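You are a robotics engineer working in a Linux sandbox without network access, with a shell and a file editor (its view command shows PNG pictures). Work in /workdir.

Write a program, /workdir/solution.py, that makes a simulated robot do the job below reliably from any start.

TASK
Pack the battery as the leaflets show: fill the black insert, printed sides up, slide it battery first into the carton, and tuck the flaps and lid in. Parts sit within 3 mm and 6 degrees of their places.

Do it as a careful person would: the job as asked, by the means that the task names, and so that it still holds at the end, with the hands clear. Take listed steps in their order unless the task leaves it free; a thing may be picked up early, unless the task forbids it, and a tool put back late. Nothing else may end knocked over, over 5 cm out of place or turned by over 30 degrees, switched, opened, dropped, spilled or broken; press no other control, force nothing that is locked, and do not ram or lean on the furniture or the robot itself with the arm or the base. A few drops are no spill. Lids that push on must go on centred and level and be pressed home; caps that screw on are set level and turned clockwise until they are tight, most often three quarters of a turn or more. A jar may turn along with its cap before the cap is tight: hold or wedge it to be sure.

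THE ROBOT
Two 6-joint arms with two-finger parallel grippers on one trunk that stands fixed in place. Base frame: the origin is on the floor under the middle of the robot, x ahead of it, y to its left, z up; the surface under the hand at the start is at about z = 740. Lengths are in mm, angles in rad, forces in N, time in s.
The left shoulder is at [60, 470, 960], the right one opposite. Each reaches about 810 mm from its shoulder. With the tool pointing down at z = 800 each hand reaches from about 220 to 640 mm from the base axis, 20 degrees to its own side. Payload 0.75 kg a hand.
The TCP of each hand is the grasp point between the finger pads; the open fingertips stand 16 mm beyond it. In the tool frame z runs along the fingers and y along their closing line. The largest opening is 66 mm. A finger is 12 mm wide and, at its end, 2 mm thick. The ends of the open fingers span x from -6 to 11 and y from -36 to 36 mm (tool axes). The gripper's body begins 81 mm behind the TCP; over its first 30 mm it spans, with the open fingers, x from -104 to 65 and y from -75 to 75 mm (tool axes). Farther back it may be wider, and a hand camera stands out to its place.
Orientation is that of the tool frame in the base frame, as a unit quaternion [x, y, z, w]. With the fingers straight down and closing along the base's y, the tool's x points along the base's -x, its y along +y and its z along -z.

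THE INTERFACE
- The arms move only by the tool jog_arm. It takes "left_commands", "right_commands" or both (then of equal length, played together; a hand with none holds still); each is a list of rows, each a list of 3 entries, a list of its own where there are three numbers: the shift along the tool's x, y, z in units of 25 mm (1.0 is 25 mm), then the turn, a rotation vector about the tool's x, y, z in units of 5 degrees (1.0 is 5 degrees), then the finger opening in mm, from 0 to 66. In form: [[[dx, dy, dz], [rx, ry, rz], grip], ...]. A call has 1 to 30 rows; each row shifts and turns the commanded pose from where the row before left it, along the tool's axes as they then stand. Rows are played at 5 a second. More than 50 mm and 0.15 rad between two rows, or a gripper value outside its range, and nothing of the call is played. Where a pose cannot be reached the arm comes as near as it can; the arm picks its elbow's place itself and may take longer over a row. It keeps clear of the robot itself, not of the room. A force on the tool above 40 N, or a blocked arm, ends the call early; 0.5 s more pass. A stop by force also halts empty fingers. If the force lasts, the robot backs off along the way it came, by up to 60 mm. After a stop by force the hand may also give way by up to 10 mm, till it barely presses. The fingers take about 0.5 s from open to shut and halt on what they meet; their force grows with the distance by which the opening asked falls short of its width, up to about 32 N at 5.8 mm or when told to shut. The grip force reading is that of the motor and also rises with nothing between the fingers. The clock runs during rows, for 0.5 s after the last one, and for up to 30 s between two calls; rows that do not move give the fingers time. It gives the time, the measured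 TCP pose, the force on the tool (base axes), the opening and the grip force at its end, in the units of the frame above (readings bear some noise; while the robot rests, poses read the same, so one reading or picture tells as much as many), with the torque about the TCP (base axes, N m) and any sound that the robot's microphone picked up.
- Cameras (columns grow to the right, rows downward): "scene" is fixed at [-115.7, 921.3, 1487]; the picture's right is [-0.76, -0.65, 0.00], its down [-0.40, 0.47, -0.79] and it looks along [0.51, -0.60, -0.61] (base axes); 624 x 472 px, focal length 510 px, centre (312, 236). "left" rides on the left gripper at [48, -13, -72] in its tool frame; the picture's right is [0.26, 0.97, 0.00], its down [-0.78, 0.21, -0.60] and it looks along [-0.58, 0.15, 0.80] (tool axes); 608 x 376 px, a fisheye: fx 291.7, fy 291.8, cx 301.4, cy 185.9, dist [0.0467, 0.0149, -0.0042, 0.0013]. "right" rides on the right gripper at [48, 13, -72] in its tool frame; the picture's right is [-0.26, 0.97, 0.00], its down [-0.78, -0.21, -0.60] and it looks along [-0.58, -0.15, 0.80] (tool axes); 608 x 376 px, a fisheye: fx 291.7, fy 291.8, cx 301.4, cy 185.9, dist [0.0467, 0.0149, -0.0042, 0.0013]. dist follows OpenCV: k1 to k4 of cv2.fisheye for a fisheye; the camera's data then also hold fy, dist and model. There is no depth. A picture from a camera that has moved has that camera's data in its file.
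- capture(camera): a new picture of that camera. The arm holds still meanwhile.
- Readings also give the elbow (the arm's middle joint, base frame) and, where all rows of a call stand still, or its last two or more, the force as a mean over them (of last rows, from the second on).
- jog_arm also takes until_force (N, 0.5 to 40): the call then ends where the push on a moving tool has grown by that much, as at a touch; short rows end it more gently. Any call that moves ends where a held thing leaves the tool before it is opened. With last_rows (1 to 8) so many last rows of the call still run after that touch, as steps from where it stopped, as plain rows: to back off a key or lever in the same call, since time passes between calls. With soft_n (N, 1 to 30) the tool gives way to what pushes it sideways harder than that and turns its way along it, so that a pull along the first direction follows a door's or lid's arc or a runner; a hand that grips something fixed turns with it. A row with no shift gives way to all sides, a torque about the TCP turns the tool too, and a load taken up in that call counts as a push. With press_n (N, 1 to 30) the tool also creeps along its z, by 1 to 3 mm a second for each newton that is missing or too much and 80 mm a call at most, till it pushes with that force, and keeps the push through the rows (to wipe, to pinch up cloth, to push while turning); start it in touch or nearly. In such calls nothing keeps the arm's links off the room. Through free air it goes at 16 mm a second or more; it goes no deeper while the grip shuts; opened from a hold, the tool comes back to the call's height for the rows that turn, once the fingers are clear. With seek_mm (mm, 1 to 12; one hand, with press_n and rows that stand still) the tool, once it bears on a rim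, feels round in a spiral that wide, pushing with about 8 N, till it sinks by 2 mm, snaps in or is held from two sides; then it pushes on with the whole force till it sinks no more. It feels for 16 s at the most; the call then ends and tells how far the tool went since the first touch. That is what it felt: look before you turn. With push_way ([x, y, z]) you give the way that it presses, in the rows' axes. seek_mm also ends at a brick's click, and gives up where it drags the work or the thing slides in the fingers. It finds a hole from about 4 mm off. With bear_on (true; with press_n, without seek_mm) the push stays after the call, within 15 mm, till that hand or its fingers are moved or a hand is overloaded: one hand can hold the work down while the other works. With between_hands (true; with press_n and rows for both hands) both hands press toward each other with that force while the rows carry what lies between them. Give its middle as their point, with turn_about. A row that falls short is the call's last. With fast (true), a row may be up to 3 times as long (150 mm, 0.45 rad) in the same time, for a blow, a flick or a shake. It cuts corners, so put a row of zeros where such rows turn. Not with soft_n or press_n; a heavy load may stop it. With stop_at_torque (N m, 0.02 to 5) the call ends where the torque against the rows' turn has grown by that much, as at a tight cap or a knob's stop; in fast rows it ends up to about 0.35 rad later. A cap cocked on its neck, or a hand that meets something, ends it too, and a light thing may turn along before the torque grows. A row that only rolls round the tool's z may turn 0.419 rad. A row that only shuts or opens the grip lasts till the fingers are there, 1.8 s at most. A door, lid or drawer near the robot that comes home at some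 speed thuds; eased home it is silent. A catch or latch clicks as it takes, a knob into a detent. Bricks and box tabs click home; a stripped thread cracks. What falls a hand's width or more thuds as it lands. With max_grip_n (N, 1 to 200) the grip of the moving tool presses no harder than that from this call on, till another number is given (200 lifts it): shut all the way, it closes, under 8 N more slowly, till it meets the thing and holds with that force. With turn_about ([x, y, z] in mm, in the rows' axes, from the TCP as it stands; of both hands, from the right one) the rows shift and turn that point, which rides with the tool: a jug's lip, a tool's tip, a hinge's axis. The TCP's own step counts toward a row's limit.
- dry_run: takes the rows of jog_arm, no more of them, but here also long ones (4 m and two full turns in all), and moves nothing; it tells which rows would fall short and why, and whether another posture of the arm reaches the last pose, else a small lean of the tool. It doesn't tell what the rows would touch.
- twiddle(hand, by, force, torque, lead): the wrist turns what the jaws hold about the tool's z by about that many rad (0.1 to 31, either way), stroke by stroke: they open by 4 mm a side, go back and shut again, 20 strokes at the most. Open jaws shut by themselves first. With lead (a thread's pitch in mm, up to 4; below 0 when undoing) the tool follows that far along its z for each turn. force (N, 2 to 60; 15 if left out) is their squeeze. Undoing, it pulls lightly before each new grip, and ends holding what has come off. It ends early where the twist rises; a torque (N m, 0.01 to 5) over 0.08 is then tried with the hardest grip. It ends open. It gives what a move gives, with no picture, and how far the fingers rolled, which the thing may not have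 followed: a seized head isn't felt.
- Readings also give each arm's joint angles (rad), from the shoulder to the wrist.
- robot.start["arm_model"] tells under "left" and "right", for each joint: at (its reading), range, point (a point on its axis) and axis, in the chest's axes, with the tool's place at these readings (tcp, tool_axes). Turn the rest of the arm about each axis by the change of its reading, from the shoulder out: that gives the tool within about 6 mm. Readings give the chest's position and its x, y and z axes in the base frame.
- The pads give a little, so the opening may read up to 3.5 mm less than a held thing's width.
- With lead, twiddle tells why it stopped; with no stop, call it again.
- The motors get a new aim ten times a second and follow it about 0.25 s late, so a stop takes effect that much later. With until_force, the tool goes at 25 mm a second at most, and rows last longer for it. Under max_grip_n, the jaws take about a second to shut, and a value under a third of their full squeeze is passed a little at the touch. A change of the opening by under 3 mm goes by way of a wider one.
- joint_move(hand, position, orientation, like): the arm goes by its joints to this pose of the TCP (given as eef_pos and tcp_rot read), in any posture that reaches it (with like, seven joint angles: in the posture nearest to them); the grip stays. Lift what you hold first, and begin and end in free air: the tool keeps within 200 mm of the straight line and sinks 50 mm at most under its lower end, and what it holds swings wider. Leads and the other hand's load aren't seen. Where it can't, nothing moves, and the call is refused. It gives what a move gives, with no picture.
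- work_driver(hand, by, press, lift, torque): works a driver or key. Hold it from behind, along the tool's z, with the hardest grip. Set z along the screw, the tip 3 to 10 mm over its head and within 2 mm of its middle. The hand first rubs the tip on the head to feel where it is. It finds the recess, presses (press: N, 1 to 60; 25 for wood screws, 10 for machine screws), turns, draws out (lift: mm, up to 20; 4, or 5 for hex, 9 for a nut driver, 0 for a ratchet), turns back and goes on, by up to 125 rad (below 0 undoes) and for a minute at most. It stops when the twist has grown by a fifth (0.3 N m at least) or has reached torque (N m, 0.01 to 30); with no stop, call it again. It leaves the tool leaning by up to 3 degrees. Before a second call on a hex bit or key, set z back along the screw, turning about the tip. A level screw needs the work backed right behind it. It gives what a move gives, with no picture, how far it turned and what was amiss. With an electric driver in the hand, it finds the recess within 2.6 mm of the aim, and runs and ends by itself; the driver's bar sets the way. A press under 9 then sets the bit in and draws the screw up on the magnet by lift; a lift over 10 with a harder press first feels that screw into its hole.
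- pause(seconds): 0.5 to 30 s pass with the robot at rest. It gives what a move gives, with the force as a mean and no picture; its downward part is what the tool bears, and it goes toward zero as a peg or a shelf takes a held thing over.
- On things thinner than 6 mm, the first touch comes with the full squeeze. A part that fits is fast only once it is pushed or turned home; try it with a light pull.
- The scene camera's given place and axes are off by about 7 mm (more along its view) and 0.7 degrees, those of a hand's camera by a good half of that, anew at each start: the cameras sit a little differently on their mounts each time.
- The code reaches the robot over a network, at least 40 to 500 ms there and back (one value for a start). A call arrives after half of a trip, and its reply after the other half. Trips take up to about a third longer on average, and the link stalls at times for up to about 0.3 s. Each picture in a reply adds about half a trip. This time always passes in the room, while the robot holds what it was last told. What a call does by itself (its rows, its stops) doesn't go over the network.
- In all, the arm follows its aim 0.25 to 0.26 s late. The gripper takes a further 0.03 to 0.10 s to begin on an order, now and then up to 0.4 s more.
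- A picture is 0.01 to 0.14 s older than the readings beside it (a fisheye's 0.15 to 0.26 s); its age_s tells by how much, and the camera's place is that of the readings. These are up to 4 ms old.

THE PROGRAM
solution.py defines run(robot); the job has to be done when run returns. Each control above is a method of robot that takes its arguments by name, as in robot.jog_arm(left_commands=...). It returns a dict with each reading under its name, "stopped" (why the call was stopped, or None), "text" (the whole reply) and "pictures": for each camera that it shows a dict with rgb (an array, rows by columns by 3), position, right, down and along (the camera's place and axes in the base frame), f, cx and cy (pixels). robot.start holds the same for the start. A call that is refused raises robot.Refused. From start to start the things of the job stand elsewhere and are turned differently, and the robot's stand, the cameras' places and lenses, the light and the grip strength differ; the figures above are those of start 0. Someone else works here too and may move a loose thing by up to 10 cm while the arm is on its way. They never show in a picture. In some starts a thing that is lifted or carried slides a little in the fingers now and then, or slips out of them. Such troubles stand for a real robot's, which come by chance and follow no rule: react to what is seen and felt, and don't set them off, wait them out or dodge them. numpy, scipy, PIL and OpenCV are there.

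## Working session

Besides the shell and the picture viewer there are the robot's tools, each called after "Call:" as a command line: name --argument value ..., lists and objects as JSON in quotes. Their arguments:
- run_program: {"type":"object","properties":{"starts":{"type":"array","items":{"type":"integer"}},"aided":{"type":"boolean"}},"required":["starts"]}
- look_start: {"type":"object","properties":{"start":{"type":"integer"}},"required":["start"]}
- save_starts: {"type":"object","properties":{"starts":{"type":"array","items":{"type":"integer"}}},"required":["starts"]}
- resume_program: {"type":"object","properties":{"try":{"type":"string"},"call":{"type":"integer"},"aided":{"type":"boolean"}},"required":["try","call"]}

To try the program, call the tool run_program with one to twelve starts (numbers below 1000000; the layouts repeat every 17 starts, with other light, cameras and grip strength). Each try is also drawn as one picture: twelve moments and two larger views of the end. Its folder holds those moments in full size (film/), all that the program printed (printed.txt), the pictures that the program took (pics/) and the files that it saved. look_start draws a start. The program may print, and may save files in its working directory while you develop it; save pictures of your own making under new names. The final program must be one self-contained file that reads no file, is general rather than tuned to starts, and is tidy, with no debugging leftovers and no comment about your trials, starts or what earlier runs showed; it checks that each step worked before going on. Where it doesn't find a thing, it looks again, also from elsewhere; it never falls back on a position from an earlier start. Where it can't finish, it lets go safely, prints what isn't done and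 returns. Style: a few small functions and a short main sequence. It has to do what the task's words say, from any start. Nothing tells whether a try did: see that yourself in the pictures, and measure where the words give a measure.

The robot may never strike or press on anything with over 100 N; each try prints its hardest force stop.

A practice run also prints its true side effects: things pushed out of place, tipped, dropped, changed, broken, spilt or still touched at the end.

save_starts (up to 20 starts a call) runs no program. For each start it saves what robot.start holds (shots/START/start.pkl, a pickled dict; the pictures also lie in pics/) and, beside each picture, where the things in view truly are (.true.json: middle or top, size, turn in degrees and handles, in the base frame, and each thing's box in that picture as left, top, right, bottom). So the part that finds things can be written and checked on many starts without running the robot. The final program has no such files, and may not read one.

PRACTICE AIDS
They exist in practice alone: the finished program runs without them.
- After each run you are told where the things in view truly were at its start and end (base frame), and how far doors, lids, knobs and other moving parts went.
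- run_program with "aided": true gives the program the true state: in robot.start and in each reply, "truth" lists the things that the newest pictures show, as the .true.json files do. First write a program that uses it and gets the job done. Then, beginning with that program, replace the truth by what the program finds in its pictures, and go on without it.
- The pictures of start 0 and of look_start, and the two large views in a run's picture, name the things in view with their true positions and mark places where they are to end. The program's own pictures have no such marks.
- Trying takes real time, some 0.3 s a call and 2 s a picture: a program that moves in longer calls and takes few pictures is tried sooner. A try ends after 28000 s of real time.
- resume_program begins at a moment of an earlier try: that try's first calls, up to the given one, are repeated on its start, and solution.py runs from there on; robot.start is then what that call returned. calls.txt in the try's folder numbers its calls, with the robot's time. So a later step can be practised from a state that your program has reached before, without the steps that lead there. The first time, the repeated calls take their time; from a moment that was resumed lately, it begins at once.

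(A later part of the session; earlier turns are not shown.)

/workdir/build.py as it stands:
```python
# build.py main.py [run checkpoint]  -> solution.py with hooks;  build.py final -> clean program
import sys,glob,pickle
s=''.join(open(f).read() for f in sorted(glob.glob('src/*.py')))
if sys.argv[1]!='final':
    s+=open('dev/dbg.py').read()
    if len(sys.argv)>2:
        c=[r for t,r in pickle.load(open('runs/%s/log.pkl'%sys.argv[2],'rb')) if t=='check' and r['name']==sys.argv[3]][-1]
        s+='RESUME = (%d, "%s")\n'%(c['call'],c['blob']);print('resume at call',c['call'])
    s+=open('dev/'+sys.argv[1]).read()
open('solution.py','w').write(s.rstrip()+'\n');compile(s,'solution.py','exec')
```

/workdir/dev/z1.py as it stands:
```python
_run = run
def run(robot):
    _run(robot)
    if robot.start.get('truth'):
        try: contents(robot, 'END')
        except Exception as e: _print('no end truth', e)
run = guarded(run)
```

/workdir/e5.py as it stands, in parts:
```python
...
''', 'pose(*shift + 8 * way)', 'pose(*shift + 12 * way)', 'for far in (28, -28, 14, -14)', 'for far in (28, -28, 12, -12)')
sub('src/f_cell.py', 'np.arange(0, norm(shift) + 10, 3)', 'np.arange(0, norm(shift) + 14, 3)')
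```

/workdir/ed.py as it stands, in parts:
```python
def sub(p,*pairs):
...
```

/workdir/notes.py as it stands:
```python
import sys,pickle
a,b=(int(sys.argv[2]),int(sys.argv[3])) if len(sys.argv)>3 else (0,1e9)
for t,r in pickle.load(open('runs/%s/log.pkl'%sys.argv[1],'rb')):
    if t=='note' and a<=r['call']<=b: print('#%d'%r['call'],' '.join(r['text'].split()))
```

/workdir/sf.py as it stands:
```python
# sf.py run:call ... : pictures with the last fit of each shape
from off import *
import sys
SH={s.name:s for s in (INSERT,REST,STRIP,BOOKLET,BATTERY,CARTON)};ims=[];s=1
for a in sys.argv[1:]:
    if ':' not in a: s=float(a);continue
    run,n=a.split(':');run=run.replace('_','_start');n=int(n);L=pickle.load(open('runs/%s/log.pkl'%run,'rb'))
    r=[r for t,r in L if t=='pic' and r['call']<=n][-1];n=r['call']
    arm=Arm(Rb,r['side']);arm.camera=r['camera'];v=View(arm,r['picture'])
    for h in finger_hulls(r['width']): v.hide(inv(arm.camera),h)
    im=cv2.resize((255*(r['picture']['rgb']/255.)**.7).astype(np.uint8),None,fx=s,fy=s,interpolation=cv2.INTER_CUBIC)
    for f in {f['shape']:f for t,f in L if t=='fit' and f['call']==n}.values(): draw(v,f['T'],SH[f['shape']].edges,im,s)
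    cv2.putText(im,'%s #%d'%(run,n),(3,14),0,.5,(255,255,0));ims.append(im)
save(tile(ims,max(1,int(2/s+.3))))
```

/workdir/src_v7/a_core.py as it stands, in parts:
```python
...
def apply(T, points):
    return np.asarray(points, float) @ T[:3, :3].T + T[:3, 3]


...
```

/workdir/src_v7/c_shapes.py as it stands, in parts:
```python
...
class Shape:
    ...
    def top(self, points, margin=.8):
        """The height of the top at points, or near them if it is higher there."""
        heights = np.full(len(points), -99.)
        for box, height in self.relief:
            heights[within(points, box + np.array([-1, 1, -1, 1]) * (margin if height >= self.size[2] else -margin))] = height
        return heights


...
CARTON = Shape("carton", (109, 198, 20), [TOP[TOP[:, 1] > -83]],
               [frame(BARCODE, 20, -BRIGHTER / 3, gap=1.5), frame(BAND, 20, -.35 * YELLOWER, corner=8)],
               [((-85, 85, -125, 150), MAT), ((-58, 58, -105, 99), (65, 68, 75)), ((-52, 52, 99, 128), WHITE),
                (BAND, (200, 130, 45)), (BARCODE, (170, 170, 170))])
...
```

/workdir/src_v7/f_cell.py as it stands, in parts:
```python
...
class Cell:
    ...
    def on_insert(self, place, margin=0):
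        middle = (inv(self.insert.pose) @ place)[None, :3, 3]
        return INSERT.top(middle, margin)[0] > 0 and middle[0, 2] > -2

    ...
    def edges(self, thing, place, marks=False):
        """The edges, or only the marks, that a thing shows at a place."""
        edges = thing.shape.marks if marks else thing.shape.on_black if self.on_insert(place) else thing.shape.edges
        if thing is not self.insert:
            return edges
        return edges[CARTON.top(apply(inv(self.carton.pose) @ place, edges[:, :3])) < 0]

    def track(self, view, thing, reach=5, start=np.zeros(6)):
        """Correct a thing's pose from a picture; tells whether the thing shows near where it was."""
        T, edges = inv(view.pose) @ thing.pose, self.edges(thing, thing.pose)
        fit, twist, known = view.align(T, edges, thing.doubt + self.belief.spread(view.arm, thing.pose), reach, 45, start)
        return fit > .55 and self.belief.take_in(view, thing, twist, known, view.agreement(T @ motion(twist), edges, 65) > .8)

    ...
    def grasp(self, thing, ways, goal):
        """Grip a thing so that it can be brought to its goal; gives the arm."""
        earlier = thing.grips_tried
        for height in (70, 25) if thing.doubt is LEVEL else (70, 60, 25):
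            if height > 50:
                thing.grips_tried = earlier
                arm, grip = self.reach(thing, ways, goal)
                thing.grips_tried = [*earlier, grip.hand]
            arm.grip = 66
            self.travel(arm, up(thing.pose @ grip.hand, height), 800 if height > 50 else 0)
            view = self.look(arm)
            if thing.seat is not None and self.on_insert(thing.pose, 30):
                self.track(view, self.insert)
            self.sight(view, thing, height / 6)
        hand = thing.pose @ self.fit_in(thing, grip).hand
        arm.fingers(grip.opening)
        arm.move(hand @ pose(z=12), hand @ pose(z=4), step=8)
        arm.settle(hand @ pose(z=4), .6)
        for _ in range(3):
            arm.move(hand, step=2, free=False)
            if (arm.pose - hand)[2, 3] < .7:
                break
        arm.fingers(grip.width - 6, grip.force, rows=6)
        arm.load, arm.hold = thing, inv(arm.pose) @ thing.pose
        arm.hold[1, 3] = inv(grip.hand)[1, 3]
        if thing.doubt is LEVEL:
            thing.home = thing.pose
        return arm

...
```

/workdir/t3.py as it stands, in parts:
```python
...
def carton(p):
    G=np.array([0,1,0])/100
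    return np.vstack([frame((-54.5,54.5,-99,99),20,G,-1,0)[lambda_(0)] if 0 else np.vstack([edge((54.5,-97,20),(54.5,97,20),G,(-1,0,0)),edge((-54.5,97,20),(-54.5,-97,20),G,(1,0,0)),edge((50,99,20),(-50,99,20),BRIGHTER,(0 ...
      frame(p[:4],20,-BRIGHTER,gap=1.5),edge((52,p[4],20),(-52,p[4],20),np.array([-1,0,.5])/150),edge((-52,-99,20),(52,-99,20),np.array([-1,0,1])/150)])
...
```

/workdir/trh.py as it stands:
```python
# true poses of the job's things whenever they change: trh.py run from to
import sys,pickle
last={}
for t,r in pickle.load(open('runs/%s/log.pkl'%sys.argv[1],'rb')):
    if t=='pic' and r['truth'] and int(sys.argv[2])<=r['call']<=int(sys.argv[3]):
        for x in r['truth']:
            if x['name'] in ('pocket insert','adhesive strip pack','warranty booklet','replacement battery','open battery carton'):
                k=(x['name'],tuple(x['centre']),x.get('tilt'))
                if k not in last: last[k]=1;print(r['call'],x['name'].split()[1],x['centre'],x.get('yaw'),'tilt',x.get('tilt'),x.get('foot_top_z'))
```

```bash
cd /workdir && python3 - <<'E'
from ed import sub
sub('src/f_cell.py',"""            if thing.seat is not None and self.on_insert(thing.pose, 30):
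                self.track(view, self.insert)
""","""            if thing is not self.insert:
                self.track(view, self.insert if self.on_insert(thing.pose, 30) else self.rest, height / 6)
""")
sub('src/f_cell.py',"edges[CARTON.top(apply(inv(self.carton.pose) @ place, edges[:, :3])) < 0]","edges[CARTON.top(apply(inv(self.carton.pose) @ place, edges[:, :3]), 8) < 0]")
E
python3 notes.py 077_start1028 158 245 | grep -v -e fingers -e 'track l carton' -e 'parts rest' | cut -c1-190; python3 trh.py 077_start1028 158 245 | grep -e 'batt.* 7[4-9][0-9].0\] ' | grep -v 490.0| cut -c1-160; python3 sf.py 077_1036:176 077_1028:169 077_1028:171 077_1028:196
```

```text
#159 track l battery True 0.93 196/208 [ 1.49 0.12 1.44 0.12 -0.06 -0.01]
#161 track l battery True 0.91 182/203 [-0.08 0.13 0.31 -0.01 0.04 0.01]
#167 settle 4 [-0.53 -0.34 0.21] [-0.05 0.05 -0.07]
#169 GRASP left battery level [446.43 163.58 760.7 0.01 0.01 -84.33] grip [ 0. 0. 0.33 0. 10. 0. ] got [ 0.86 -0. -1.79]
#171 hold battery w 36.3 0.83 76/94 [ 0.23 -0.14 0.12 0.05 -0.49 -0.06] hand [ 0.61 0.14 -1.91 -0.1 10.55 -0.02]
#173 hold battery w 35.9 0.60 39/91 [-0.09 0.06 0.92 -0.13 -0.03 0.23] hand [ 0.61 0.14 -1.91 -0.1 10.55 -0.02]
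#175 jog_arm stopped in row 10 (left hand): the held thing left the tool; the commanded []
#180 track l insert True 1.00 111/111 [ 0.77 -0.86 -1.49 0.14 0.05 -0.23]
#180 track l battery True 0.83 173/208 [ 0.6 -0.34 0.95 0.05 -0.03 0.01]
#180 track l battery True 0.83 172/208 [-0.26 0.12 0.83 0.04 -0.02 0.04]
#180 ADOPT battery True [412.74 123.94 748.8 1.39 0.46 -60.75] -> [412.76 123.19 746.13 -0.01 -0.03 -60.73] level
#182 track l battery True 0.90 152/168 [-0.13 0.13 1.6 0.1 -0.1 -0.04]
#184 track l battery True 0.93 138/154 [-0.88 0.01 0.41 0. 0.02 0.02]
#188 settle 2 [ 0.05 0.07 -1.39] [-0.06 0.14 -0.17]
#190 GRASP left battery level [412.82 123.4 746.51 0.02 -0.01 -60.77] grip [20. 0. 0.33 0. 10. 0. ] got [18.78 0.09 0.87]
#192 hold battery w 36.0 0.85 53/65 [-0.84 -0.07 1.07 -0.08 -0.02 0.11] hand [19.62 0.13 -0.21 -0.11 10.41 0.15]
#193 jog_arm stopped in row 10 (left hand): the held thing left the tool; the commanded []
#198 PRINT Trying again: the arm was stopped: stopped in row 10 (left hand): the held thing left the tool; the commanded pose is now the measured one
#199 track l insert True 0.92 198/208 [ 0.12 -1.08 -0.78 -0.03 0.09 1.1 ]
#202 track l insert True 1.00 224/224 [ 0.2 0.57 0.31 0.09 -0.03 -0.01]
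#204 track l insert True 1.00 240/240 [ 0.11 -0.26 0.44 0.04 -0.01 -0. ]
#206 track l insert True 1.00 127/127 [ 0.74 1.59 0.56 0.01 -0.07 0.23]
#206 track l battery True 0.94 182/193 [-0.55 -0.45 1.09 -0.87 0.5 0.17]
#206 track l battery True 0.94 183/193 [-0.09 -0.07 0.18 -0.09 0.09 0.03]
#206 ADOPT battery True [423.38 105.87 754.91 -23.25 0.27 -43.95] -> [423. 106.26 756.09 -24.12 0.8 -44. ] astray
#208 track l battery True 0.97 178/188 [ 0.04 2.35 -3.26 -0.4 0.62 0.98]
#217 PRINT Trying again: the battery had to be nudged
#218 track l insert True 1.00 84/84 [ 0.19 -1.21 -0. -0.04 -0.01 -0.04]
#218 track l battery True 0.80 177/208 [-0.03 0.1 1.3 0.02 -0.04 0.15]
#218 track l battery True 0.80 178/208 [-0.01 -0.09 1.05 0.02 -0.03 -0.03]
#218 ADOPT battery True [425.55 106.68 748.43 1.35 -1.17 -40.41] -> [425.6 106.89 745.98 0.01 0.01 -40.25] level
#220 track l battery True 0.86 180/208 [-0.53 -0.26 1.86 0. -0.17 -0.19]
#222 track l battery True 0.85 171/208 [-0.26 -0.21 0.52 -0.03 0.04 0.05]
#226 settle 2 [ 0.26 -0.04 -0.14] [-0.07 -0.01 -0.01]
#230 GRASP left battery level [425.53 106.92 746.18 0.01 -0.02 -40.27] grip [-20. 0. 0.33 0. 10. 0. ] got [-19.76 0.02 2.69]
#231 jog_arm stopped in row 5 (left hand): the held thing left the tool; the commanded p []
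#236 PRINT Trying again: the arm was stopped: stopped in row 5 (left hand): the held thing left the tool; the commanded pose is now the measured one
#237 track l insert True 1.00 111/111 [ 0.22 0.62 -0.94 0.08 0.15 0.11]
#237 track l battery True 0.82 182/208 [ 0.67 0.19 0.78 0.03 -0.04 -0.22]
#237 track l battery True 0.82 181/208 [-0.24 -0.06 0.72 0.02 -0.03 0.03]
#237 ADOPT battery True [422.06 107.38 748.39 0.76 0.92 -36.91] -> [422.77 107.12 745.52 0. -0.02 -37.12] level
#240 track l battery True 0.82 176/208 [-0.17 1.09 2.39 -0.07 -0.33 0.32]
#242 track l battery True 0.79 162/208 [-0.87 0.03 -0.53 -0.01 0.05 -0.12]
159 battery [444.0, 164.0, 762.0] -84.0 tilt 0 [760.0, 765.0]
171 battery [443.0, 164.0, 771.0] -84.0 tilt 0 [768.0, 773.0]
173 battery [328.0, 118.0, 770.0] -83.0 tilt 20 [752.0, 787.0]
180 battery [410.0, 125.0, 748.0] -60.0 tilt 0 [746.0, 751.0]
192 battery [409.0, 125.0, 759.0] -60.0 tilt 1 [756.0, 762.0]
199 battery [422.0, 108.0, 756.0] -44.0 tilt 24 [746.0, 765.0]
214 battery [424.0, 109.0, 748.0] -40.0 tilt 0 [746.0, 751.0]
237 battery [421.0, 109.0, 748.0] -37.0 tilt 0 [746.0, 751.0]
```

View /workdir/v/a.png

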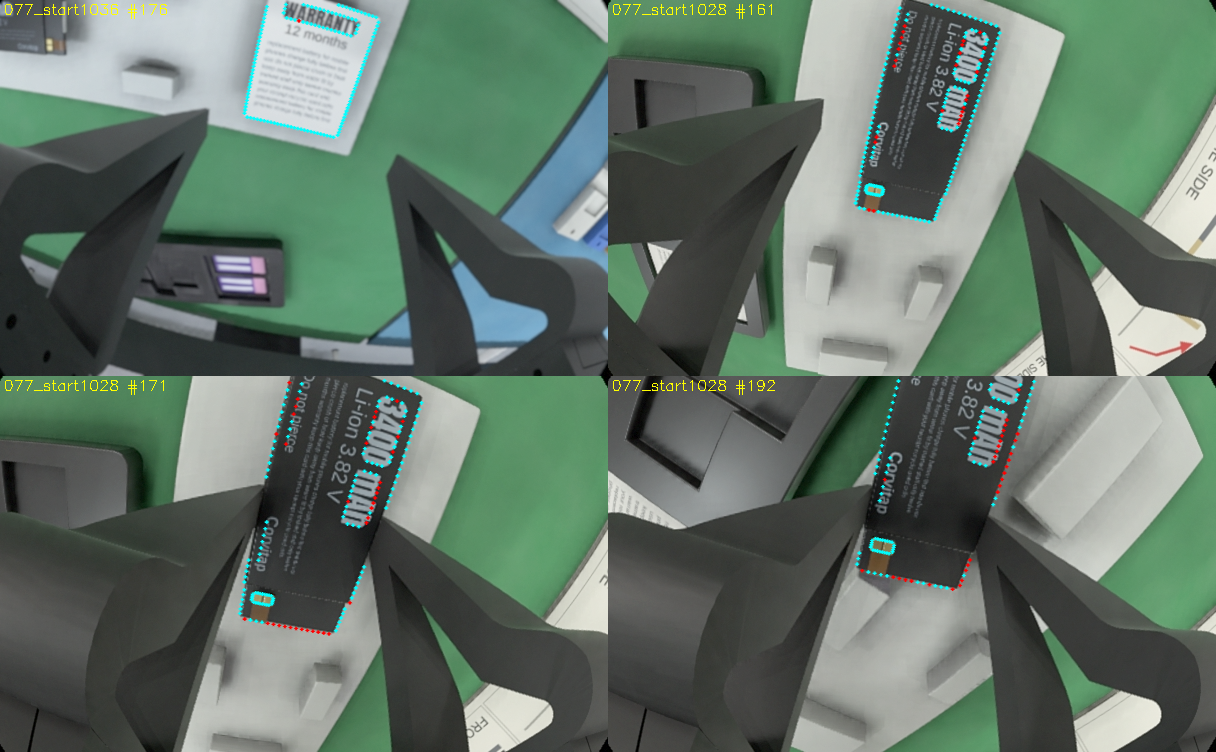

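```bash
cd /workdir && python3 build.py z1.py
```

```text
(no output)
```

Call:
run_program --starts '[64,1083,1078,1008,1041,1053]' --aided true

```text
start 64: the program ran to its end; ended at 513 s after 257 calls; force stops 0; side effects: none; picture: runs/078_start64/film.png
truly, at the start (base frame, mm): pocket insert middle [227.0, 86.0, 747.0], turned -74.0 degrees; replacement battery middle [412.0, 129.0, 762.0], turned -99.0 degrees; warranty booklet middle [383.0, -59.0, 761.0], turned -99.0 degrees; adhesive strip pack middle [367.0, 34.0, 761.0], turned -99.0 degrees; adhesive strip pack middle [427.0, 25.0, 761.0], turned -99.0 degrees; open battery carton middle [320.0, 440.0, 780.0], turned 180.0 degrees; dust flap middle [376.0, 332.0, 781.0], turned to 105.0 degrees (shut 0.0, open 150.0); tuck tongue middle [320.0, 316.0, 768.0], turned to 80.0 degrees (shut -20.0, open 90.0); carton lid middle [320.0, 331.0, 769.0], turned to 100.0 degrees (shut 0.0, open 175.0); dust flap middle [264.0, 332.0, 781.0], turned to 105.0 degrees (shut 0.0, open 150.0); parts rest middle [399.0, 40.0, 750.0], turned -99.0 degrees; leaflet middle [649.0, 14.0, 873.0], turned -92.0 degrees; leaflet middle [653.0, 477.0, 873.0], turned -88.0 degrees; white cell nest middle [475.0, -338.0, 746.0], turned -90.0 degrees; blue cell nest middle [475.0, -423.0, 746.0], turned -90.0 degrees
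truly, at the end (base frame, mm): open battery carton middle [321.0, 440.0, 780.0], turned -180.0 degrees; tuck tongue middle [321.0, 343.0, 788.0], turned to -7.7 degrees (shut -20.0, open 90.0); carton lid middle [321.0, 338.0, 780.0], turned to 11.9 degrees (shut 0.0, open 175.0); blue cell nest middle [475.0, -423.0, 746.0], turned -90.0 degrees; yellow cell nest middle [475.0, -508.0, 746.0], turned -90.0 degrees; white cell nest middle [475.0, -338.0, 746.0], turned -90.0 degrees; leaflet middle [653.0, 477.0, 873.0], turned -88.0 degrees; short sample battery middle [625.0, -425.0, 762.0], turned 0.0 degrees; long sample battery middle [625.0, -503.0, 762.0], turned 0.0 degrees; slim sample battery middle [625.0, -347.0, 762.0], turned 0.0 degrees; cell rest middle [625.0, -425.0, 750.0], turned -90.0 degrees
truly, parts that move: dust flap turns from 0 (shut) to 150 (open) degrees: 105 at the start, 105 to 105 on the way, 105 at the end; tuck tongue turns from -20 (shut) to 90 (open) degrees: 80 at the start, -25 to 80.1 on the way, -7.7 at the end; carton lid turns from 0 (shut) to 175 (open) degrees: 100 at the start, -0 to 100.2 on the way, 11.9 at the end; dust flap turns from 0 (shut) to 150 (open) degrees: 105 at the start, 105 to 105 on the way, 105 at the end; dust flap turns from 0 (shut) to 150 (open) degrees: 105 at the start, 5.9 to 105 on the way, 5.9 at the end; dust flap turns from 0 (shut) to 150 (open) degrees: 105 at the start, 105 to 105 on the way, 105 at the end; dust flap turns from 0 (shut) to 150 (open) degrees: 105 at the start, -0 to 105 on the way, 5.9 at the end; dust flap turns from 0 (shut) to 150 (open) degrees: 105 at the start, 105 to 105 on the way, 105 at the end
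#255 The battery is packed.
END insert [322.0, 439.0, 779.0] -90.0 0 | batt [-41.   0.   9.] y0 t0 | book [51. -1.  8.] y0 t0

start 1083: the program ran to its end; ended at 463 s after 262 calls; force stops 0; side effects: none; picture: runs/078_start1083/film.png
truly, at the start (base frame, mm): pocket insert middle [301.0, 131.0, 747.0], turned -65.0 degrees; replacement battery middle [521.0, 231.0, 762.0], turned -92.0 degrees; warranty booklet middle [515.0, 41.0, 761.0], turned -92.0 degrees; adhesive strip pack middle [488.0, 132.0, 761.0], turned -92.0 degrees; open battery carton middle [370.0, 440.0, 780.0], turned 180.0 degrees; dust flap middle [426.0, 332.0, 781.0], turned to 105.0 degrees (shut 0.0, open 150.0); tuck tongue middle [370.0, 316.0, 768.0], turned to 80.0 degrees (shut -20.0, open 90.0); dust flap middle [314.0, 332.0, 781.0], turned to 105.0 degrees (shut 0.0, open 150.0); carton lid middle [370.0, 331.0, 769.0], turned to 100.0 degrees (shut 0.0, open 175.0); parts rest middle [518.0, 141.0, 750.0], turned -92.0 degrees; leaflet middle [689.0, 35.0, 873.0], turned -90.0 degrees; white cell nest middle [525.0, -338.0, 746.0], turned -90.0 degrees; leaflet middle [712.0, 483.0, 873.0], turned -94.0 degrees
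truly, at the end (base frame, mm): open battery carton middle [369.0, 440.0, 780.0], turned 180.0 degrees; tuck tongue middle [369.0, 343.0, 788.0], turned to -7.3 degrees (shut -20.0, open 90.0); carton lid middle [369.0, 338.0, 780.0], turned to 11.4 degrees (shut 0.0, open 175.0); blue cell nest middle [525.0, -423.0, 746.0], turned -90.0 degrees; yellow cell nest middle [525.0, -508.0, 746.0], turned -90.0 degrees; white cell nest middle [525.0, -338.0, 746.0], turned -90.0 degrees; short sample battery middle [675.0, -425.0, 762.0], turned 0.0 degrees; long sample battery middle [675.0, -503.0, 762.0], turned 0.0 degrees; leaflet middle [712.0, 483.0, 873.0], turned -94.0 degrees; slim sample battery middle [675.0, -347.0, 762.0], turned 0.0 degrees; cell rest middle [675.0, -425.0, 750.0], turned -90.0 degrees; parts rest middle [518.0, 141.0, 750.0], turned -92.0 degrees
truly, parts that move: dust flap turns from 0 (shut) to 150 (open) degrees: 105 at the start, -0 to 105 on the way, 33.5 at the end; tuck tongue turns from -20 (shut) to 90 (open) degrees: 80 at the start, -25 to 80.1 on the way, -7.3 at the end; dust flap turns from 0 (shut) to 150 (open) degrees: 105 at the start, -0 to 105 on the way, 5.7 at the end; carton lid turns from 0 (shut) to 175 (open) degrees: 100 at the start, -0 to 100.2 on the way, 11.4 at the end; dust flap turns from 0 (shut) to 150 (open) degrees: 105 at the start, 5.7 to 105 on the way, 5.7 at the end; dust flap turns from 0 (shut) to 150 (open) degrees: 105 at the start, 105 to 105 on the way, 105 at the end; dust flap turns from 0 (shut) to 150 (open) degrees: 105 at the start, 1.7 to 105 on the way, 1.7 at the end; dust flap turns from 0 (shut) to 150 (open) degrees: 105 at the start, 105 to 105 on the way, 105 at the end
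#260 The battery is packed.
END insert [369.0, 439.0, 779.0] -91.0 0 | batt [-39.   0.   9.] y0 t0 | book [49. -1.  8.] y0 t0

start 1078: the program ran to its end; ended at 535 s after 293 calls; force stops 0; side effects: none; picture: runs/078_start1078/film.png
truly, at the start (base frame, mm): pocket insert middle [237.0, 213.0, 747.0], turned -111.0 degrees; replacement battery middle [449.0, 155.0, 762.0], turned -88.0 degrees; warranty booklet middle [457.0, -35.0, 761.0], turned -88.0 degrees; adhesive strip pack middle [423.0, 53.0, 761.0], turned -88.0 degrees; adhesive strip pack middle [483.0, 56.0, 761.0], turned -88.0 degrees; open battery carton middle [320.0, 490.0, 780.0], turned 180.0 degrees; dust flap middle [376.0, 382.0, 781.0], turned to 105.0 degrees (shut 0.0, open 150.0); tuck tongue middle [320.0, 366.0, 768.0], turned to 80.0 degrees (shut -20.0, open 90.0); parts rest middle [452.0, 65.0, 750.0], turned -88.0 degrees; dust flap middle [264.0, 382.0, 781.0], turned to 105.0 degrees (shut 0.0, open 150.0); carton lid middle [320.0, 381.0, 769.0], turned to 100.0 degrees (shut 0.0, open 175.0); leaflet middle [656.0, 64.0, 873.0], turned -86.0 degrees; white cell nest middle [475.0, -288.0, 746.0], turned -90.0 degrees; leaflet middle [549.0, 523.0, 873.0], turned -97.0 degrees
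truly, at the end (base frame, mm): open battery carton middle [319.0, 490.0, 780.0], turned 180.0 degrees; tuck tongue middle [319.0, 394.0, 788.0], turned to -7.5 degrees (shut -20.0, open 90.0); carton lid middle [319.0, 388.0, 780.0], turned to 11.7 degrees (shut 0.0, open 175.0); leaflet middle [549.0, 523.0, 873.0], turned -97.0 degrees; yellow cell nest middle [475.0, -458.0, 746.0], turned -90.0 degrees; blue cell nest middle [475.0, -373.0, 746.0], turned -90.0 degrees; white cell nest middle [475.0, -288.0, 746.0], turned -90.0 degrees; long sample battery middle [625.0, -453.0, 762.0], turned 0.0 degrees; short sample battery middle [625.0, -375.0, 762.0], turned 0.0 degrees; cell rest middle [625.0, -375.0, 750.0], turned -90.0 degrees; slim sample battery middle [625.0, -297.0, 762.0], turned 0.0 degrees
truly, parts that move: dust flap turns from 0 (shut) to 150 (open) degrees: 105 at the start, 105 to 105 on the way, 105 at the end; tuck tongue turns from -20 (shut) to 90 (open) degrees: 80 at the start, -25 to 80.1 on the way, -7.5 at the end; dust flap turns from 0 (shut) to 150 (open) degrees: 105 at the start, -0 to 105 on the way, 5.8 at the end; carton lid turns from 0 (shut) to 175 (open) degrees: 100 at the start, -0 to 100.2 on the way, 11.7 at the end; dust flap turns from 0 (shut) to 150 (open) degrees: 105 at the start, 5.8 to 105 on the way, 5.8 at the end; dust flap turns from 0 (shut) to 150 (open) degrees: 105 at the start, 105 to 105 on the way, 105 at the end; dust flap turns from 0 (shut) to 150 (open) degrees: 105 at the start, 105 to 105 on the way, 105 at the end; dust flap turns from 0 (shut) to 150 (open) degrees: 105 at the start, -0 to 105 on the way, 5.8 at the end
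#291 The battery is packed.
END insert [318.0, 489.0, 779.0] -90.0 0 | batt [-41.  -1.   9.] y0 t0 | book [51.  0.  8.] y0 t0

start 1008: the program ran to its end; ended at 480 s after 271 calls; force stops 0; side effects: none; picture: runs/078_start1008/film.png
truly, at the start (base frame, mm): pocket insert middle [331.0, 127.0, 747.0], turned -102.0 degrees; replacement battery middle [490.0, 247.0, 762.0], turned -91.0 degrees; warranty booklet middle [486.0, 57.0, 761.0], turned -91.0 degrees; adhesive strip pack middle [458.0, 148.0, 761.0], turned -91.0 degrees; adhesive strip pack middle [518.0, 146.0, 761.0], turned -91.0 degrees; open battery carton middle [420.0, 440.0, 780.0], turned 180.0 degrees; dust flap middle [476.0, 332.0, 781.0], turned to 105.0 degrees (shut 0.0, open 150.0); carton lid middle [420.0, 331.0, 769.0], turned to 100.0 degrees (shut 0.0, open 175.0); tuck tongue middle [420.0, 316.0, 768.0], turned to 80.0 degrees (shut -20.0, open 90.0); parts rest middle [488.0, 157.0, 750.0], turned -91.0 degrees; leaflet middle [728.0, 488.0, 873.0], turned -88.0 degrees
truly, at the end (base frame, mm): open battery carton middle [419.0, 440.0, 780.0], turned 180.0 degrees; tuck tongue middle [419.0, 344.0, 788.0], turned to -7.4 degrees (shut -20.0, open 90.0); carton lid middle [419.0, 338.0, 780.0], turned to 11.5 degrees (shut 0.0, open 175.0); blue cell nest middle [575.0, -423.0, 746.0], turned -90.0 degrees; yellow cell nest middle [575.0, -508.0, 746.0], turned -90.0 degrees; white cell nest middle [575.0, -338.0, 746.0], turned -90.0 degrees; parts rest middle [488.0, 157.0, 750.0], turned -91.0 degrees; leaflet middle [728.0, 488.0, 873.0], turned -88.0 degrees
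truly, parts that move: dust flap turns from 0 (shut) to 150 (open) degrees: 105 at the start, 5.7 to 105 on the way, 5.7 at the end; carton lid turns from 0 (shut) to 175 (open) degrees: 100 at the start, -0 to 106.7 on the way, 11.5 at the end; tuck tongue turns from -20 (shut) to 90 (open) degrees: 80 at the start, -25 to 80.1 on the way, -7.4 at the end; dust flap turns from 0 (shut) to 150 (open) degrees: 105 at the start, 105 to 105 on the way, 105 at the end; dust flap turns from 0 (shut) to 150 (open) degrees: 105 at the start, 105 to 105 on the way, 105 at the end; dust flap turns from 0 (shut) to 150 (open) degrees: 105 at the start, 105 to 105 on the way, 105 at the end; dust flap turns from 0 (shut) to 150 (open) degrees: 105 at the start, -0 to 105 on the way, 5.7 at the end; dust flap turns from 0 (shut) to 150 (open) degrees: 105 at the start, 105 to 105 on the way, 105 at the end
#91 Trying again: the strip pack does not lie in its pocket
#105 Trying again: the strip pack had to be nudged
#259 Trying again: the lid is not tucked in
#269 The battery is packed.
END insert [417.0, 439.0, 779.0] -89.0 0 | batt [-41.   1.   9.] y-1 t0 | book [50. -1.  8.] y-1 t0

start 1041: the program ran to its end; ended at 436 s after 230 calls; force stops 0; side effects: none; picture: runs/078_start1041/film.png
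truly, at the start (base frame, mm): pocket insert middle [242.0, 241.0, 747.0], turned -99.0 degrees; replacement battery middle [450.0, 200.0, 762.0], turned -91.0 degrees; warranty booklet middle [447.0, 10.0, 761.0], turned -91.0 degrees; adhesive strip pack middle [419.0, 101.0, 761.0], turned -91.0 degrees; adhesive strip pack middle [479.0, 100.0, 761.0], turned -91.0 degrees; open battery carton middle [320.0, 490.0, 780.0], turned 180.0 degrees; dust flap middle [376.0, 382.0, 781.0], turned to 105.0 degrees (shut 0.0, open 150.0); tuck tongue middle [320.0, 366.0, 768.0], turned to 80.0 degrees (shut -20.0, open 90.0); carton lid middle [320.0, 381.0, 769.0], turned to 100.0 degrees (shut 0.0, open 175.0); dust flap middle [264.0, 382.0, 781.0], turned to 105.0 degrees (shut 0.0, open 150.0); parts rest middle [449.0, 110.0, 750.0], turned -91.0 degrees; leaflet middle [673.0, 528.0, 873.0], turned -101.0 degrees; white cell nest middle [475.0, -288.0, 746.0], turned -90.0 degrees; leaflet middle [675.0, 70.0, 873.0], turned -90.0 degrees
truly, at the end (base frame, mm): open battery carton middle [319.0, 490.0, 780.0], turned 180.0 degrees; tuck tongue middle [319.0, 394.0, 788.0], turned to -7.4 degrees (shut -20.0, open 90.0); carton lid middle [319.0, 388.0, 780.0], turned to 11.6 degrees (shut 0.0, open 175.0); yellow cell nest middle [475.0, -458.0, 746.0], turned -90.0 degrees; blue cell nest middle [475.0, -373.0, 746.0], turned -90.0 degrees; white cell nest middle [475.0, -288.0, 746.0], turned -90.0 degrees; long sample battery middle [625.0, -453.0, 762.0], turned 0.0 degrees; short sample battery middle [625.0, -375.0, 762.0], turned 0.0 degrees; cell rest middle [625.0, -375.0, 750.0], turned -90.0 degrees; leaflet middle [673.0, 528.0, 873.0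], turned -101.0 degrees; slim sample battery middle [625.0, -297.0, 762.0], turned 0.0 degrees; parts rest middle [449.0, 110.0, 750.0], turned -91.0 degrees
truly, parts that move: dust flap turns from 0 (shut) to 150 (open) degrees: 105 at the start, 105 to 105 on the way, 105 at the end; tuck tongue turns from -20 (shut) to 90 (open) degrees: 80 at the start, -25 to 80.1 on the way, -7.4 at the end; carton lid turns from 0 (shut) to 175 (open) degrees: 100 at the start, -0 to 100.2 on the way, 11.6 at the end; dust flap turns from 0 (shut) to 150 (open) degrees: 105 at the start, 1.7 to 105 on the way, 5.7 at the end; dust flap turns from 0 (shut) to 150 (open) degrees: 105 at the start, 105 to 105 on the way, 105 at the end; dust flap turns from 0 (shut) to 150 (open) degrees: 105 at the start, 105 to 105 on the way, 105 at the end; dust flap turns from 0 (shut) to 150 (open) degrees: 105 at the start, 105 to 105 on the way, 105 at the end; dust flap turns from 0 (shut) to 150 (open) degrees: 105 at the start, 105 to 105 on the way, 105 at the end
#228 The battery is packed.
END insert [317.0, 489.0, 779.0] -90.0 0 | book [51.  0.  8.] y0 t0 | stri [ 50. -18.   5.] y-1 t0 | stri [49. 17.  5.] y-1 t0

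start 1053: the program ran to its end; ended at 308 s after 130 calls; force stops 0; side effects: none; picture: runs/078_start1053/film.png
truly, at the start (base frame, mm): pocket insert middle [281.0, 132.0, 747.0], turned -71.0 degrees; replacement battery middle [488.0, 283.0, 762.0], turned -85.0 degrees; warranty booklet middle [506.0, 94.0, 761.0], turned -85.0 degrees; adhesive strip pack middle [468.0, 181.0, 761.0], turned -85.0 degrees; adhesive strip pack middle [528.0, 187.0, 761.0], turned -85.0 degrees; open battery carton middle [370.0, 540.0, 780.0], turned 180.0 degrees; dust flap middle [426.0, 432.0, 781.0], turned to 105.0 degrees (shut 0.0, open 150.0); tuck tongue middle [370.0, 416.0, 768.0], turned to 80.0 degrees (shut -20.0, open 90.0); carton lid middle [370.0, 431.0, 769.0], turned to 100.0 degrees (shut 0.0, open 175.0); white cell nest middle [525.0, -238.0, 746.0], turned -90.0 degrees; parts rest middle [497.0, 194.0, 750.0], turned -85.0 degrees; leaflet middle [645.0, 576.0, 873.0], turned -87.0 degrees; blue cell nest middle [525.0, -323.0, 746.0], turned -90.0 degrees; leaflet middle [699.0, 118.0, 873.0], turned -85.0 degrees; slim sample battery middle [675.0, -247.0, 762.0], turned 0.0 degrees
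truly, at the end (base frame, mm): pocket insert middle [281.0, 132.0, 747.0], turned -71.0 degrees; replacement battery middle [488.0, 283.0, 762.0], turned -85.0 degrees; warranty booklet middle [506.0, 94.0, 761.0], turned -85.0 degrees; adhesive strip pack middle [468.0, 181.0, 761.0], turned -85.0 degrees; adhesive strip pack middle [529.0, 183.0, 761.0], turned -83.0 degrees; open battery carton middle [370.0, 540.0, 780.0], turned 180.0 degrees; parts rest middle [497.0, 194.0, 750.0], turned -85.0 degrees; leaflet middle [699.0, 118.0, 873.0], turned -85.0 degrees; dust flap middle [426.0, 432.0, 781.0], turned to 105.0 degrees (shut 0.0, open 150.0); tuck tongue middle [370.0, 416.0, 768.0], turned to 80.0 degrees (shut -20.0, open 90.0); carton lid middle [370.0, 431.0, 769.0], turned to 100.0 degrees (shut 0.0, open 175.0); yellow cell nest middle [525.0, -408.0, 746.0], turned -90.0 degrees; blue cell nest middle [525.0, -323.0, 746.0], turned -90.0 degrees; white cell nest middle [525.0, -238.0, 746.0], turned -90.0 degrees; long sample battery middle [675.0, -403.0, 762.0], turned 0.0 degrees; leaflet middle [645.0, 576.0, 873.0], turned -87.0 degrees
truly, parts that move: dust flap turns from 0 (shut) to 150 (open) degrees: 105 at the start, 105 to 105 on the way, 105 at the end; tuck tongue turns from -20 (shut) to 90 (open) degrees: 80 at the start, 80 to 80 on the way, 80 at the end; carton lid turns from 0 (shut) to 175 (open) degrees: 100 at the start, 100 to 100 on the way, 100 at the end; dust flap turns from 0 (shut) to 150 (open) degrees: 105 at the start, 105 to 105 on the way, 105 at the end; dust flap turns from 0 (shut) to 150 (open) degrees: 105 at the start, 105 to 105 on the way, 105 at the end
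#18 Trying again: the insert is not where it was
#27 Trying again: the strip pack is not where it was
#55 Trying again: the insert is not where it was
#92 Trying again: the insert is not where it was
#95 Trying again: a place is out of the arm's reach
#98 Trying again: a place is out of the arm's reach
#101 Trying again: a place is out of the arm's reach
#104 Trying again: a place is out of the arm's reach
#107 Trying again: a place is out of the arm's reach
#110 Trying again: a place is out of the arm's reach
#113 Trying again: a place is out of the arm's reach
#116 Trying again: a place is out of the arm's reach
#117 Trying again: a place is out of the arm's reach
#118 Trying again: a place is out of the arm's reach
#119 Trying again: a place is out of the arm's reach
#120 Trying again: a place is out of the arm's reach
#121 Trying again: a place is out of the arm's reach
#122 Trying again: a place is out of the arm's reach
#125 Trying again: a place is out of the arm's reach
#128 Not done: load carton (a place is out of the arm's reach)
END insert [281.0, 132.0, 747.0] -71.0 0 | batt [-75. 245.  22.] y-14 t0 | book [109. 200.  21.] y-14 t0 | stri [ 15. 193.  21.] y-14 t0 | stri [ 33. 251.  21.] y-12 t0
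```

```bash
cd /workdir && python3 notes.py 078_start1053 0 98 | grep -v -e fingers | cut -c1-170; python3 sf.py 078_1053:15 078_1053:19 078_1053:24 078_1053:52 078_1053:89 078_1053:93
```

```text
#3 track l carton True 0.90 254/270 [-0. 0. 5.41 4.41 -1.06 0.01]
#3 track l carton True 0.90 255/270 [-0.85 0.49 0.91 0.02 -0.04 -0.12]
#4 track l carton True 0.90 254/270 [-0.54 0.26 0.74 0.01 0.13 -0.16]
#6 track l insert True 1.00 245/245 [-0. 0. -3.16 0.67 0.45 0. ]
#6 track l insert True 1.00 245/245 [ 0.04 -0.05 -0.24 0.09 -0.12 0. ]
#7 track l insert True 1.00 245/245 [ 0.02 0.03 -0.1 0.05 -0.13 -0. ]
#9 track l carton True 0.56 25/42 [-4.11 11.84 -0.37 0.02 0.01 -0.13]
#9 track l insert False 0.29 81/215 [ 4.3 1.69 0.98 -0.17 -0.08 -0.41]
#9 track l insert True 0.98 248/252 [36.9 -3.38 8.14 -0.47 -0.68 0.15]
#9 track l insert True 0.98 249/252 [-0.11 1.48 1.35 0.1 -0.1 0.08]
#9 track l parts rest True 1.00 111/111 [ 0. -0. -1.15 -0.09 0.06 -0. ]
#9 track l parts rest True 1.00 111/111 [-0.17 -0.09 -0.53 -0.02 0.02 -0. ]
#10 track l carton True 0.58 26/43 [-5.39 1.26 -0.03 0. -0. -1.93]
#10 track l insert True 0.99 250/252 [-0.49 0.46 0.91 0.06 -0.01 0.05]
#10 track l parts rest True 1.00 111/111 [-0.16 -0.36 -0.52 -0.02 0.02 0.01]
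#10 track l strip pack True 1.00 146/146 [-0. 0. 0.37 0.03 -0.02 0. ]
#10 track l strip pack True 1.00 146/146 [-0.06 0.03 0.36 0.03 -0.02 0. ]
#11 track l carton False 0.52 24/43 [-4.39 1.38 -0.01 -0. -0. -2.39]
#11 track l insert True 0.98 249/252 [-0.26 0.37 0.56 0.06 0.01 0.03]
#11 track l parts rest True 1.00 112/112 [-0.11 -0.39 -0.61 -0.01 0.02 0.01]
#11 track l strip pack True 1.00 146/146 [-0. 0. 0.1 0.01 -0.01 -0. ]
#11 track l strip pack True 1.00 146/146 [-0.02 0.03 0.09 0.01 -0.01 0.01]
#12 track l carton False 0.56 25/42 [-9.84 1.67 -0.01 -0. -0.01 -2.87]
#12 track l insert True 0.99 250/252 [-0.22 0.48 0.55 0.07 0.02 0.01]
#12 track l parts rest True 1.00 112/112 [-0.07 -0.35 -0.62 -0.01 0.01 0.02]
#12 track l booklet True 1.00 157/157 [ 0. -0. 0.16 -0.01 -0. 0. ]
#12 track l booklet True 1.00 157/157 [-0.05 0.02 0.13 -0.01 -0. -0.01]
#13 track l carton True 0.56 25/42 [-9.34 1.61 -0.01 -0. -0.01 -2.65]
#13 track l insert True 0.99 250/252 [-0.3 0.08 0.55 0.03 0.04 0.05]
#13 track l parts rest True 1.00 112/112 [-0.22 -0.31 -0.47 0. -0. 0.06]
#13 track l battery True 0.88 189/208 [ 0. -0. 0.59 0.03 0.04 -0. ]
#13 track l battery True 0.88 189/208 [0.09 0.12 0.53 0.03 0.04 0. ]
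#15 track l insert False 0.30 101/187 [-2.36 -1.43 0.17 0.03 -0.11 -1.44]
#18 PRINT Trying again: the insert is not where it was
#19 track l parts rest False 0.51 42/82 [ 2.31 0.5 0.62 0.09 -0.05 0.31]
#19 track l insert True 0.80 181/204 [ 0.24 -0.17 -1.23 0.01 -0.13 0.03]
#19 track l insert True 0.80 182/204 [-0.02 -0. -0.22 0.05 -0.23 -0. ]
#19 ADOPT insert True [285.98 130.19 738.9 2.85 -1.83 -64.61] -> [286.33 129.52 739.71 -0. -0.04 -64.6 ] level
#22 track l parts rest False 0.68 59/87 [ 2.08 -0.22 0.62 0.03 -0.07 -2.19]
#22 track l strip pack True 0.78 135/146 [ 4.93 -0.3 4.68 0.42 -0.38 -0.96]
#24 track l parts rest True 0.60 61/83 [-3.02 -0.89 -0.96 -0.01 0.08 -0.65]
#24 track l strip pack False 0.48 101/146 [-0.79 -1.94 0.95 0.07 -0.04 0.41]
#27 PRINT Trying again: the strip pack is not where it was
#28 track l carton False 0.41 25/56 [-0.01 -3.42 0.03 -0. 0. 2.27]
#28 track l insert False 0.64 162/215 [13.62 -0.19 -3.07 0.8 0.01 -1.4 ]
#28 track l insert True 0.90 219/228 [28.86 -1.15 -3.86 0.97 -0.19 -1.62]
#28 track l insert True 0.89 218/228 [-0.33 -0.79 -0.68 0.33 -0.19 0.14]
#28 track l parts rest False 0.80 75/90 [ 0.84 1.14 0.06 0.01 -0.05 -0.89]
#28 track l strip pack True 1.00 146/146 [ 0.01 0. 0.11 -0.21 0.03 0.01]
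#28 track l strip pack True 1.00 146/146 [ 0. -0. -0. -0.1 -0.03 0.01]
#28 ADOPT strip pack True [535.76 192.63 766.76 -0.88 1.41 -77.76] -> [535.76 192.62 766.86 -1.09 1.42 -77.75] astray
#31 track l parts rest True 0.95 58/59 [10.66 3.45 2.07 0.23 -0.23 -0.46]
#31 track l strip pack True 1.00 146/146 [ 1.45 -0.37 -1.72 0.68 -3. -0.56]
#33 track l parts rest True 0.94 56/59 [ 2.93 -0.12 1.07 0.06 -0.05 0.09]
#33 track l strip pack True 1.00 146/146 [-0.07 -0.1 -0.5 0.77 -2.9 -0.39]
#35 track l parts rest True 0.91 54/58 [ 4.58 -1.56 0.6 0.05 -0.06 0.22]
#35 track l strip pack True 1.00 146/146 [-1. -1.44 -2.13 1.48 -1.8 -0.06]
#39 settle 2 [-0.12 0.14 0.31] [ 0.14 0.23 -0.18]
#41 GRASP left strip pack astray [535.19 193.75 765.25 -0.44 -0.27 -77.89] grip [ 0. 0. -1.8 0. 0. 0. ] got [ 1.07 -0. -0.79]
#43 hold strip pack w 25.4 1.00 117/117 [-0.45 -0.03 0.56 0.52 -1.16 -0.09] hand [ 1.49 0.01 -1.38 -0.74 1.35 0.01]
#45 hold strip pack w 25.4 1.00 116/117 [ 0.26 0.07 -0.45 0.29 0.36 0.03] hand [ 1.24 -0.06 -0.92 -1.03 0.99 -0.03]
#45 track l insert False 0.54 47/68 [-4. -1.94 2.95 0.06 -0.44 2.26]
#48 hold strip pack w 25.4 1.00 123/123 [-0.12 -0.08 -1.75 -0.7 -1.14 -0.04] hand [ 1.38 0.01 0.8 -0.32 2.14 0.04]
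#55 PRINT Trying again: the insert is not where it was
#56 track l parts rest True 0.87 59/62 [-8.91 3.19 -0.84 -0.03 0.03 -0.44]
#59 track l parts rest False 0.24 11/38 [-0.06 5.01 0.73 0.08 -0.07 6.53]
#59 track l insert True 1.00 240/240 [ 0.2 -0.12 1.33 0.04 -0.31 -0.21]
#59 track l insert True 1.00 240/240 [-0.02 0.04 0.16 0.04 -0.15 0.03]
#59 ADOPT insert True [279.05 131.17 741.72 0.23 -1.27 -63.11] -> [277.98 132.11 740.09 -0. -0.01 -63.37] level
#60 track l insert True 1.00 240/240 [-0.03 0.05 0.13 0.04 -0.15 0.05]
#60 track l parts rest False 0.24 11/38 [-0.44 5.04 0.24 0.05 -0.02 5.7 ]
#62 track l insert False 0.33 66/174 [-1.11 3.17 0.24 -0.04 -0.04 -2.58]
#62 track l insert True 0.99 224/226 [31.92 -2.25 8.88 -1.28 -0.14 -0.1 ]
#62 track l insert True 0.99 224/226 [ 0.23 0.86 1.39 -0.07 -0.03 0.03]
#62 track l parts rest True 1.00 128/128 [-11.75 -3.82 -1.06 -0.05 0.03 0.59]
#62 track l strip pack True 1.00 146/146 [-0.02 0.02 0.39 -0.01 0.18 0.01]
#62 track l strip pack True 1.00 146/146 [-0.01 -0.03 0.14 -1.33 0.25 0.02]
#62 ADOPT strip pack True [538.94 193.05 764.87 -2.45 -0.41 -76.99] -> [538.95 193.07 765.26 -3.07 -0.33 -76.97] astray
#66 track l parts rest False 0.76 77/91 [ 8.3 2.37 -1.23 -0.04 0.01 -1.68]
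#66 track l strip pack True 1.00 146/146 [ 6.34 1.63 0.08 4.88 -3.23 -1.3 ]
#69 track l parts rest True 0.90 54/56 [ 3.5 2.26 -3.02 -0.13 0.09 -1.01]
#69 track l strip pack True 1.00 146/146 [-1.22 -1.79 -0.81 -2.03 1.77 -0.25]
#71 track l parts rest True 0.95 54/55 [ 2.43 -0.47 -1.27 -0.02 -0.03 -0.23]
#71 track l strip pack True 1.00 146/146 [-1.49 -0.06 -0.51 0.22 0.73 0.12]
#76 settle 3 [ 0.41 0.56 -0.44] [ 0.13 0.07 -0.12]
#78 GRASP left strip pack astray [536.91 196.59 763.83 -1.13 -1.01 -77.55] grip [12. 0. -0.97 0. 10. 0. ] got [12.13 0.03 0.21]
#80 hold strip pack w 25.3 1.00 126/126 [ 0.19 -0.21 1.08 0.11 -0.12 0.13] hand [11.94 0.21 -0.89 -0.11 10.2 0.01]
#82 hold strip pack w 25.3 1.00 126/126 [ 0.12 0.11 -0.51 0.46 -0.23 -0.11] hand [11.82 0.12 -0.43 -0.58 10.42 0.03]
#82 track l insert False 0.54 53/74 [ 1.17 -2.71 -0.37 0.02 0.03 0.28]
#85 hold strip pack w 25.3 1.00 126/126 [-0.11 -0.11 0.52 -0.02 0.24 0.06] hand [11.93 0.22 -0.89 -0.56 10.19 -0.03]
#92 PRINT Trying again: the insert is not where it was
#93 track l parts rest True 1.00 60/60 [ 1.15 4.87 -0.13 0.05 -0.06 -0.1 ]
#95 PRINT Trying again: a place is out of the arm's reach
#96 track l parts rest True 1.00 62/62 [ 0.05 1.14 -0.35 0.03 -0. -0.19]
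#98 PRINT Trying again: a place is out of the arm's reach
```

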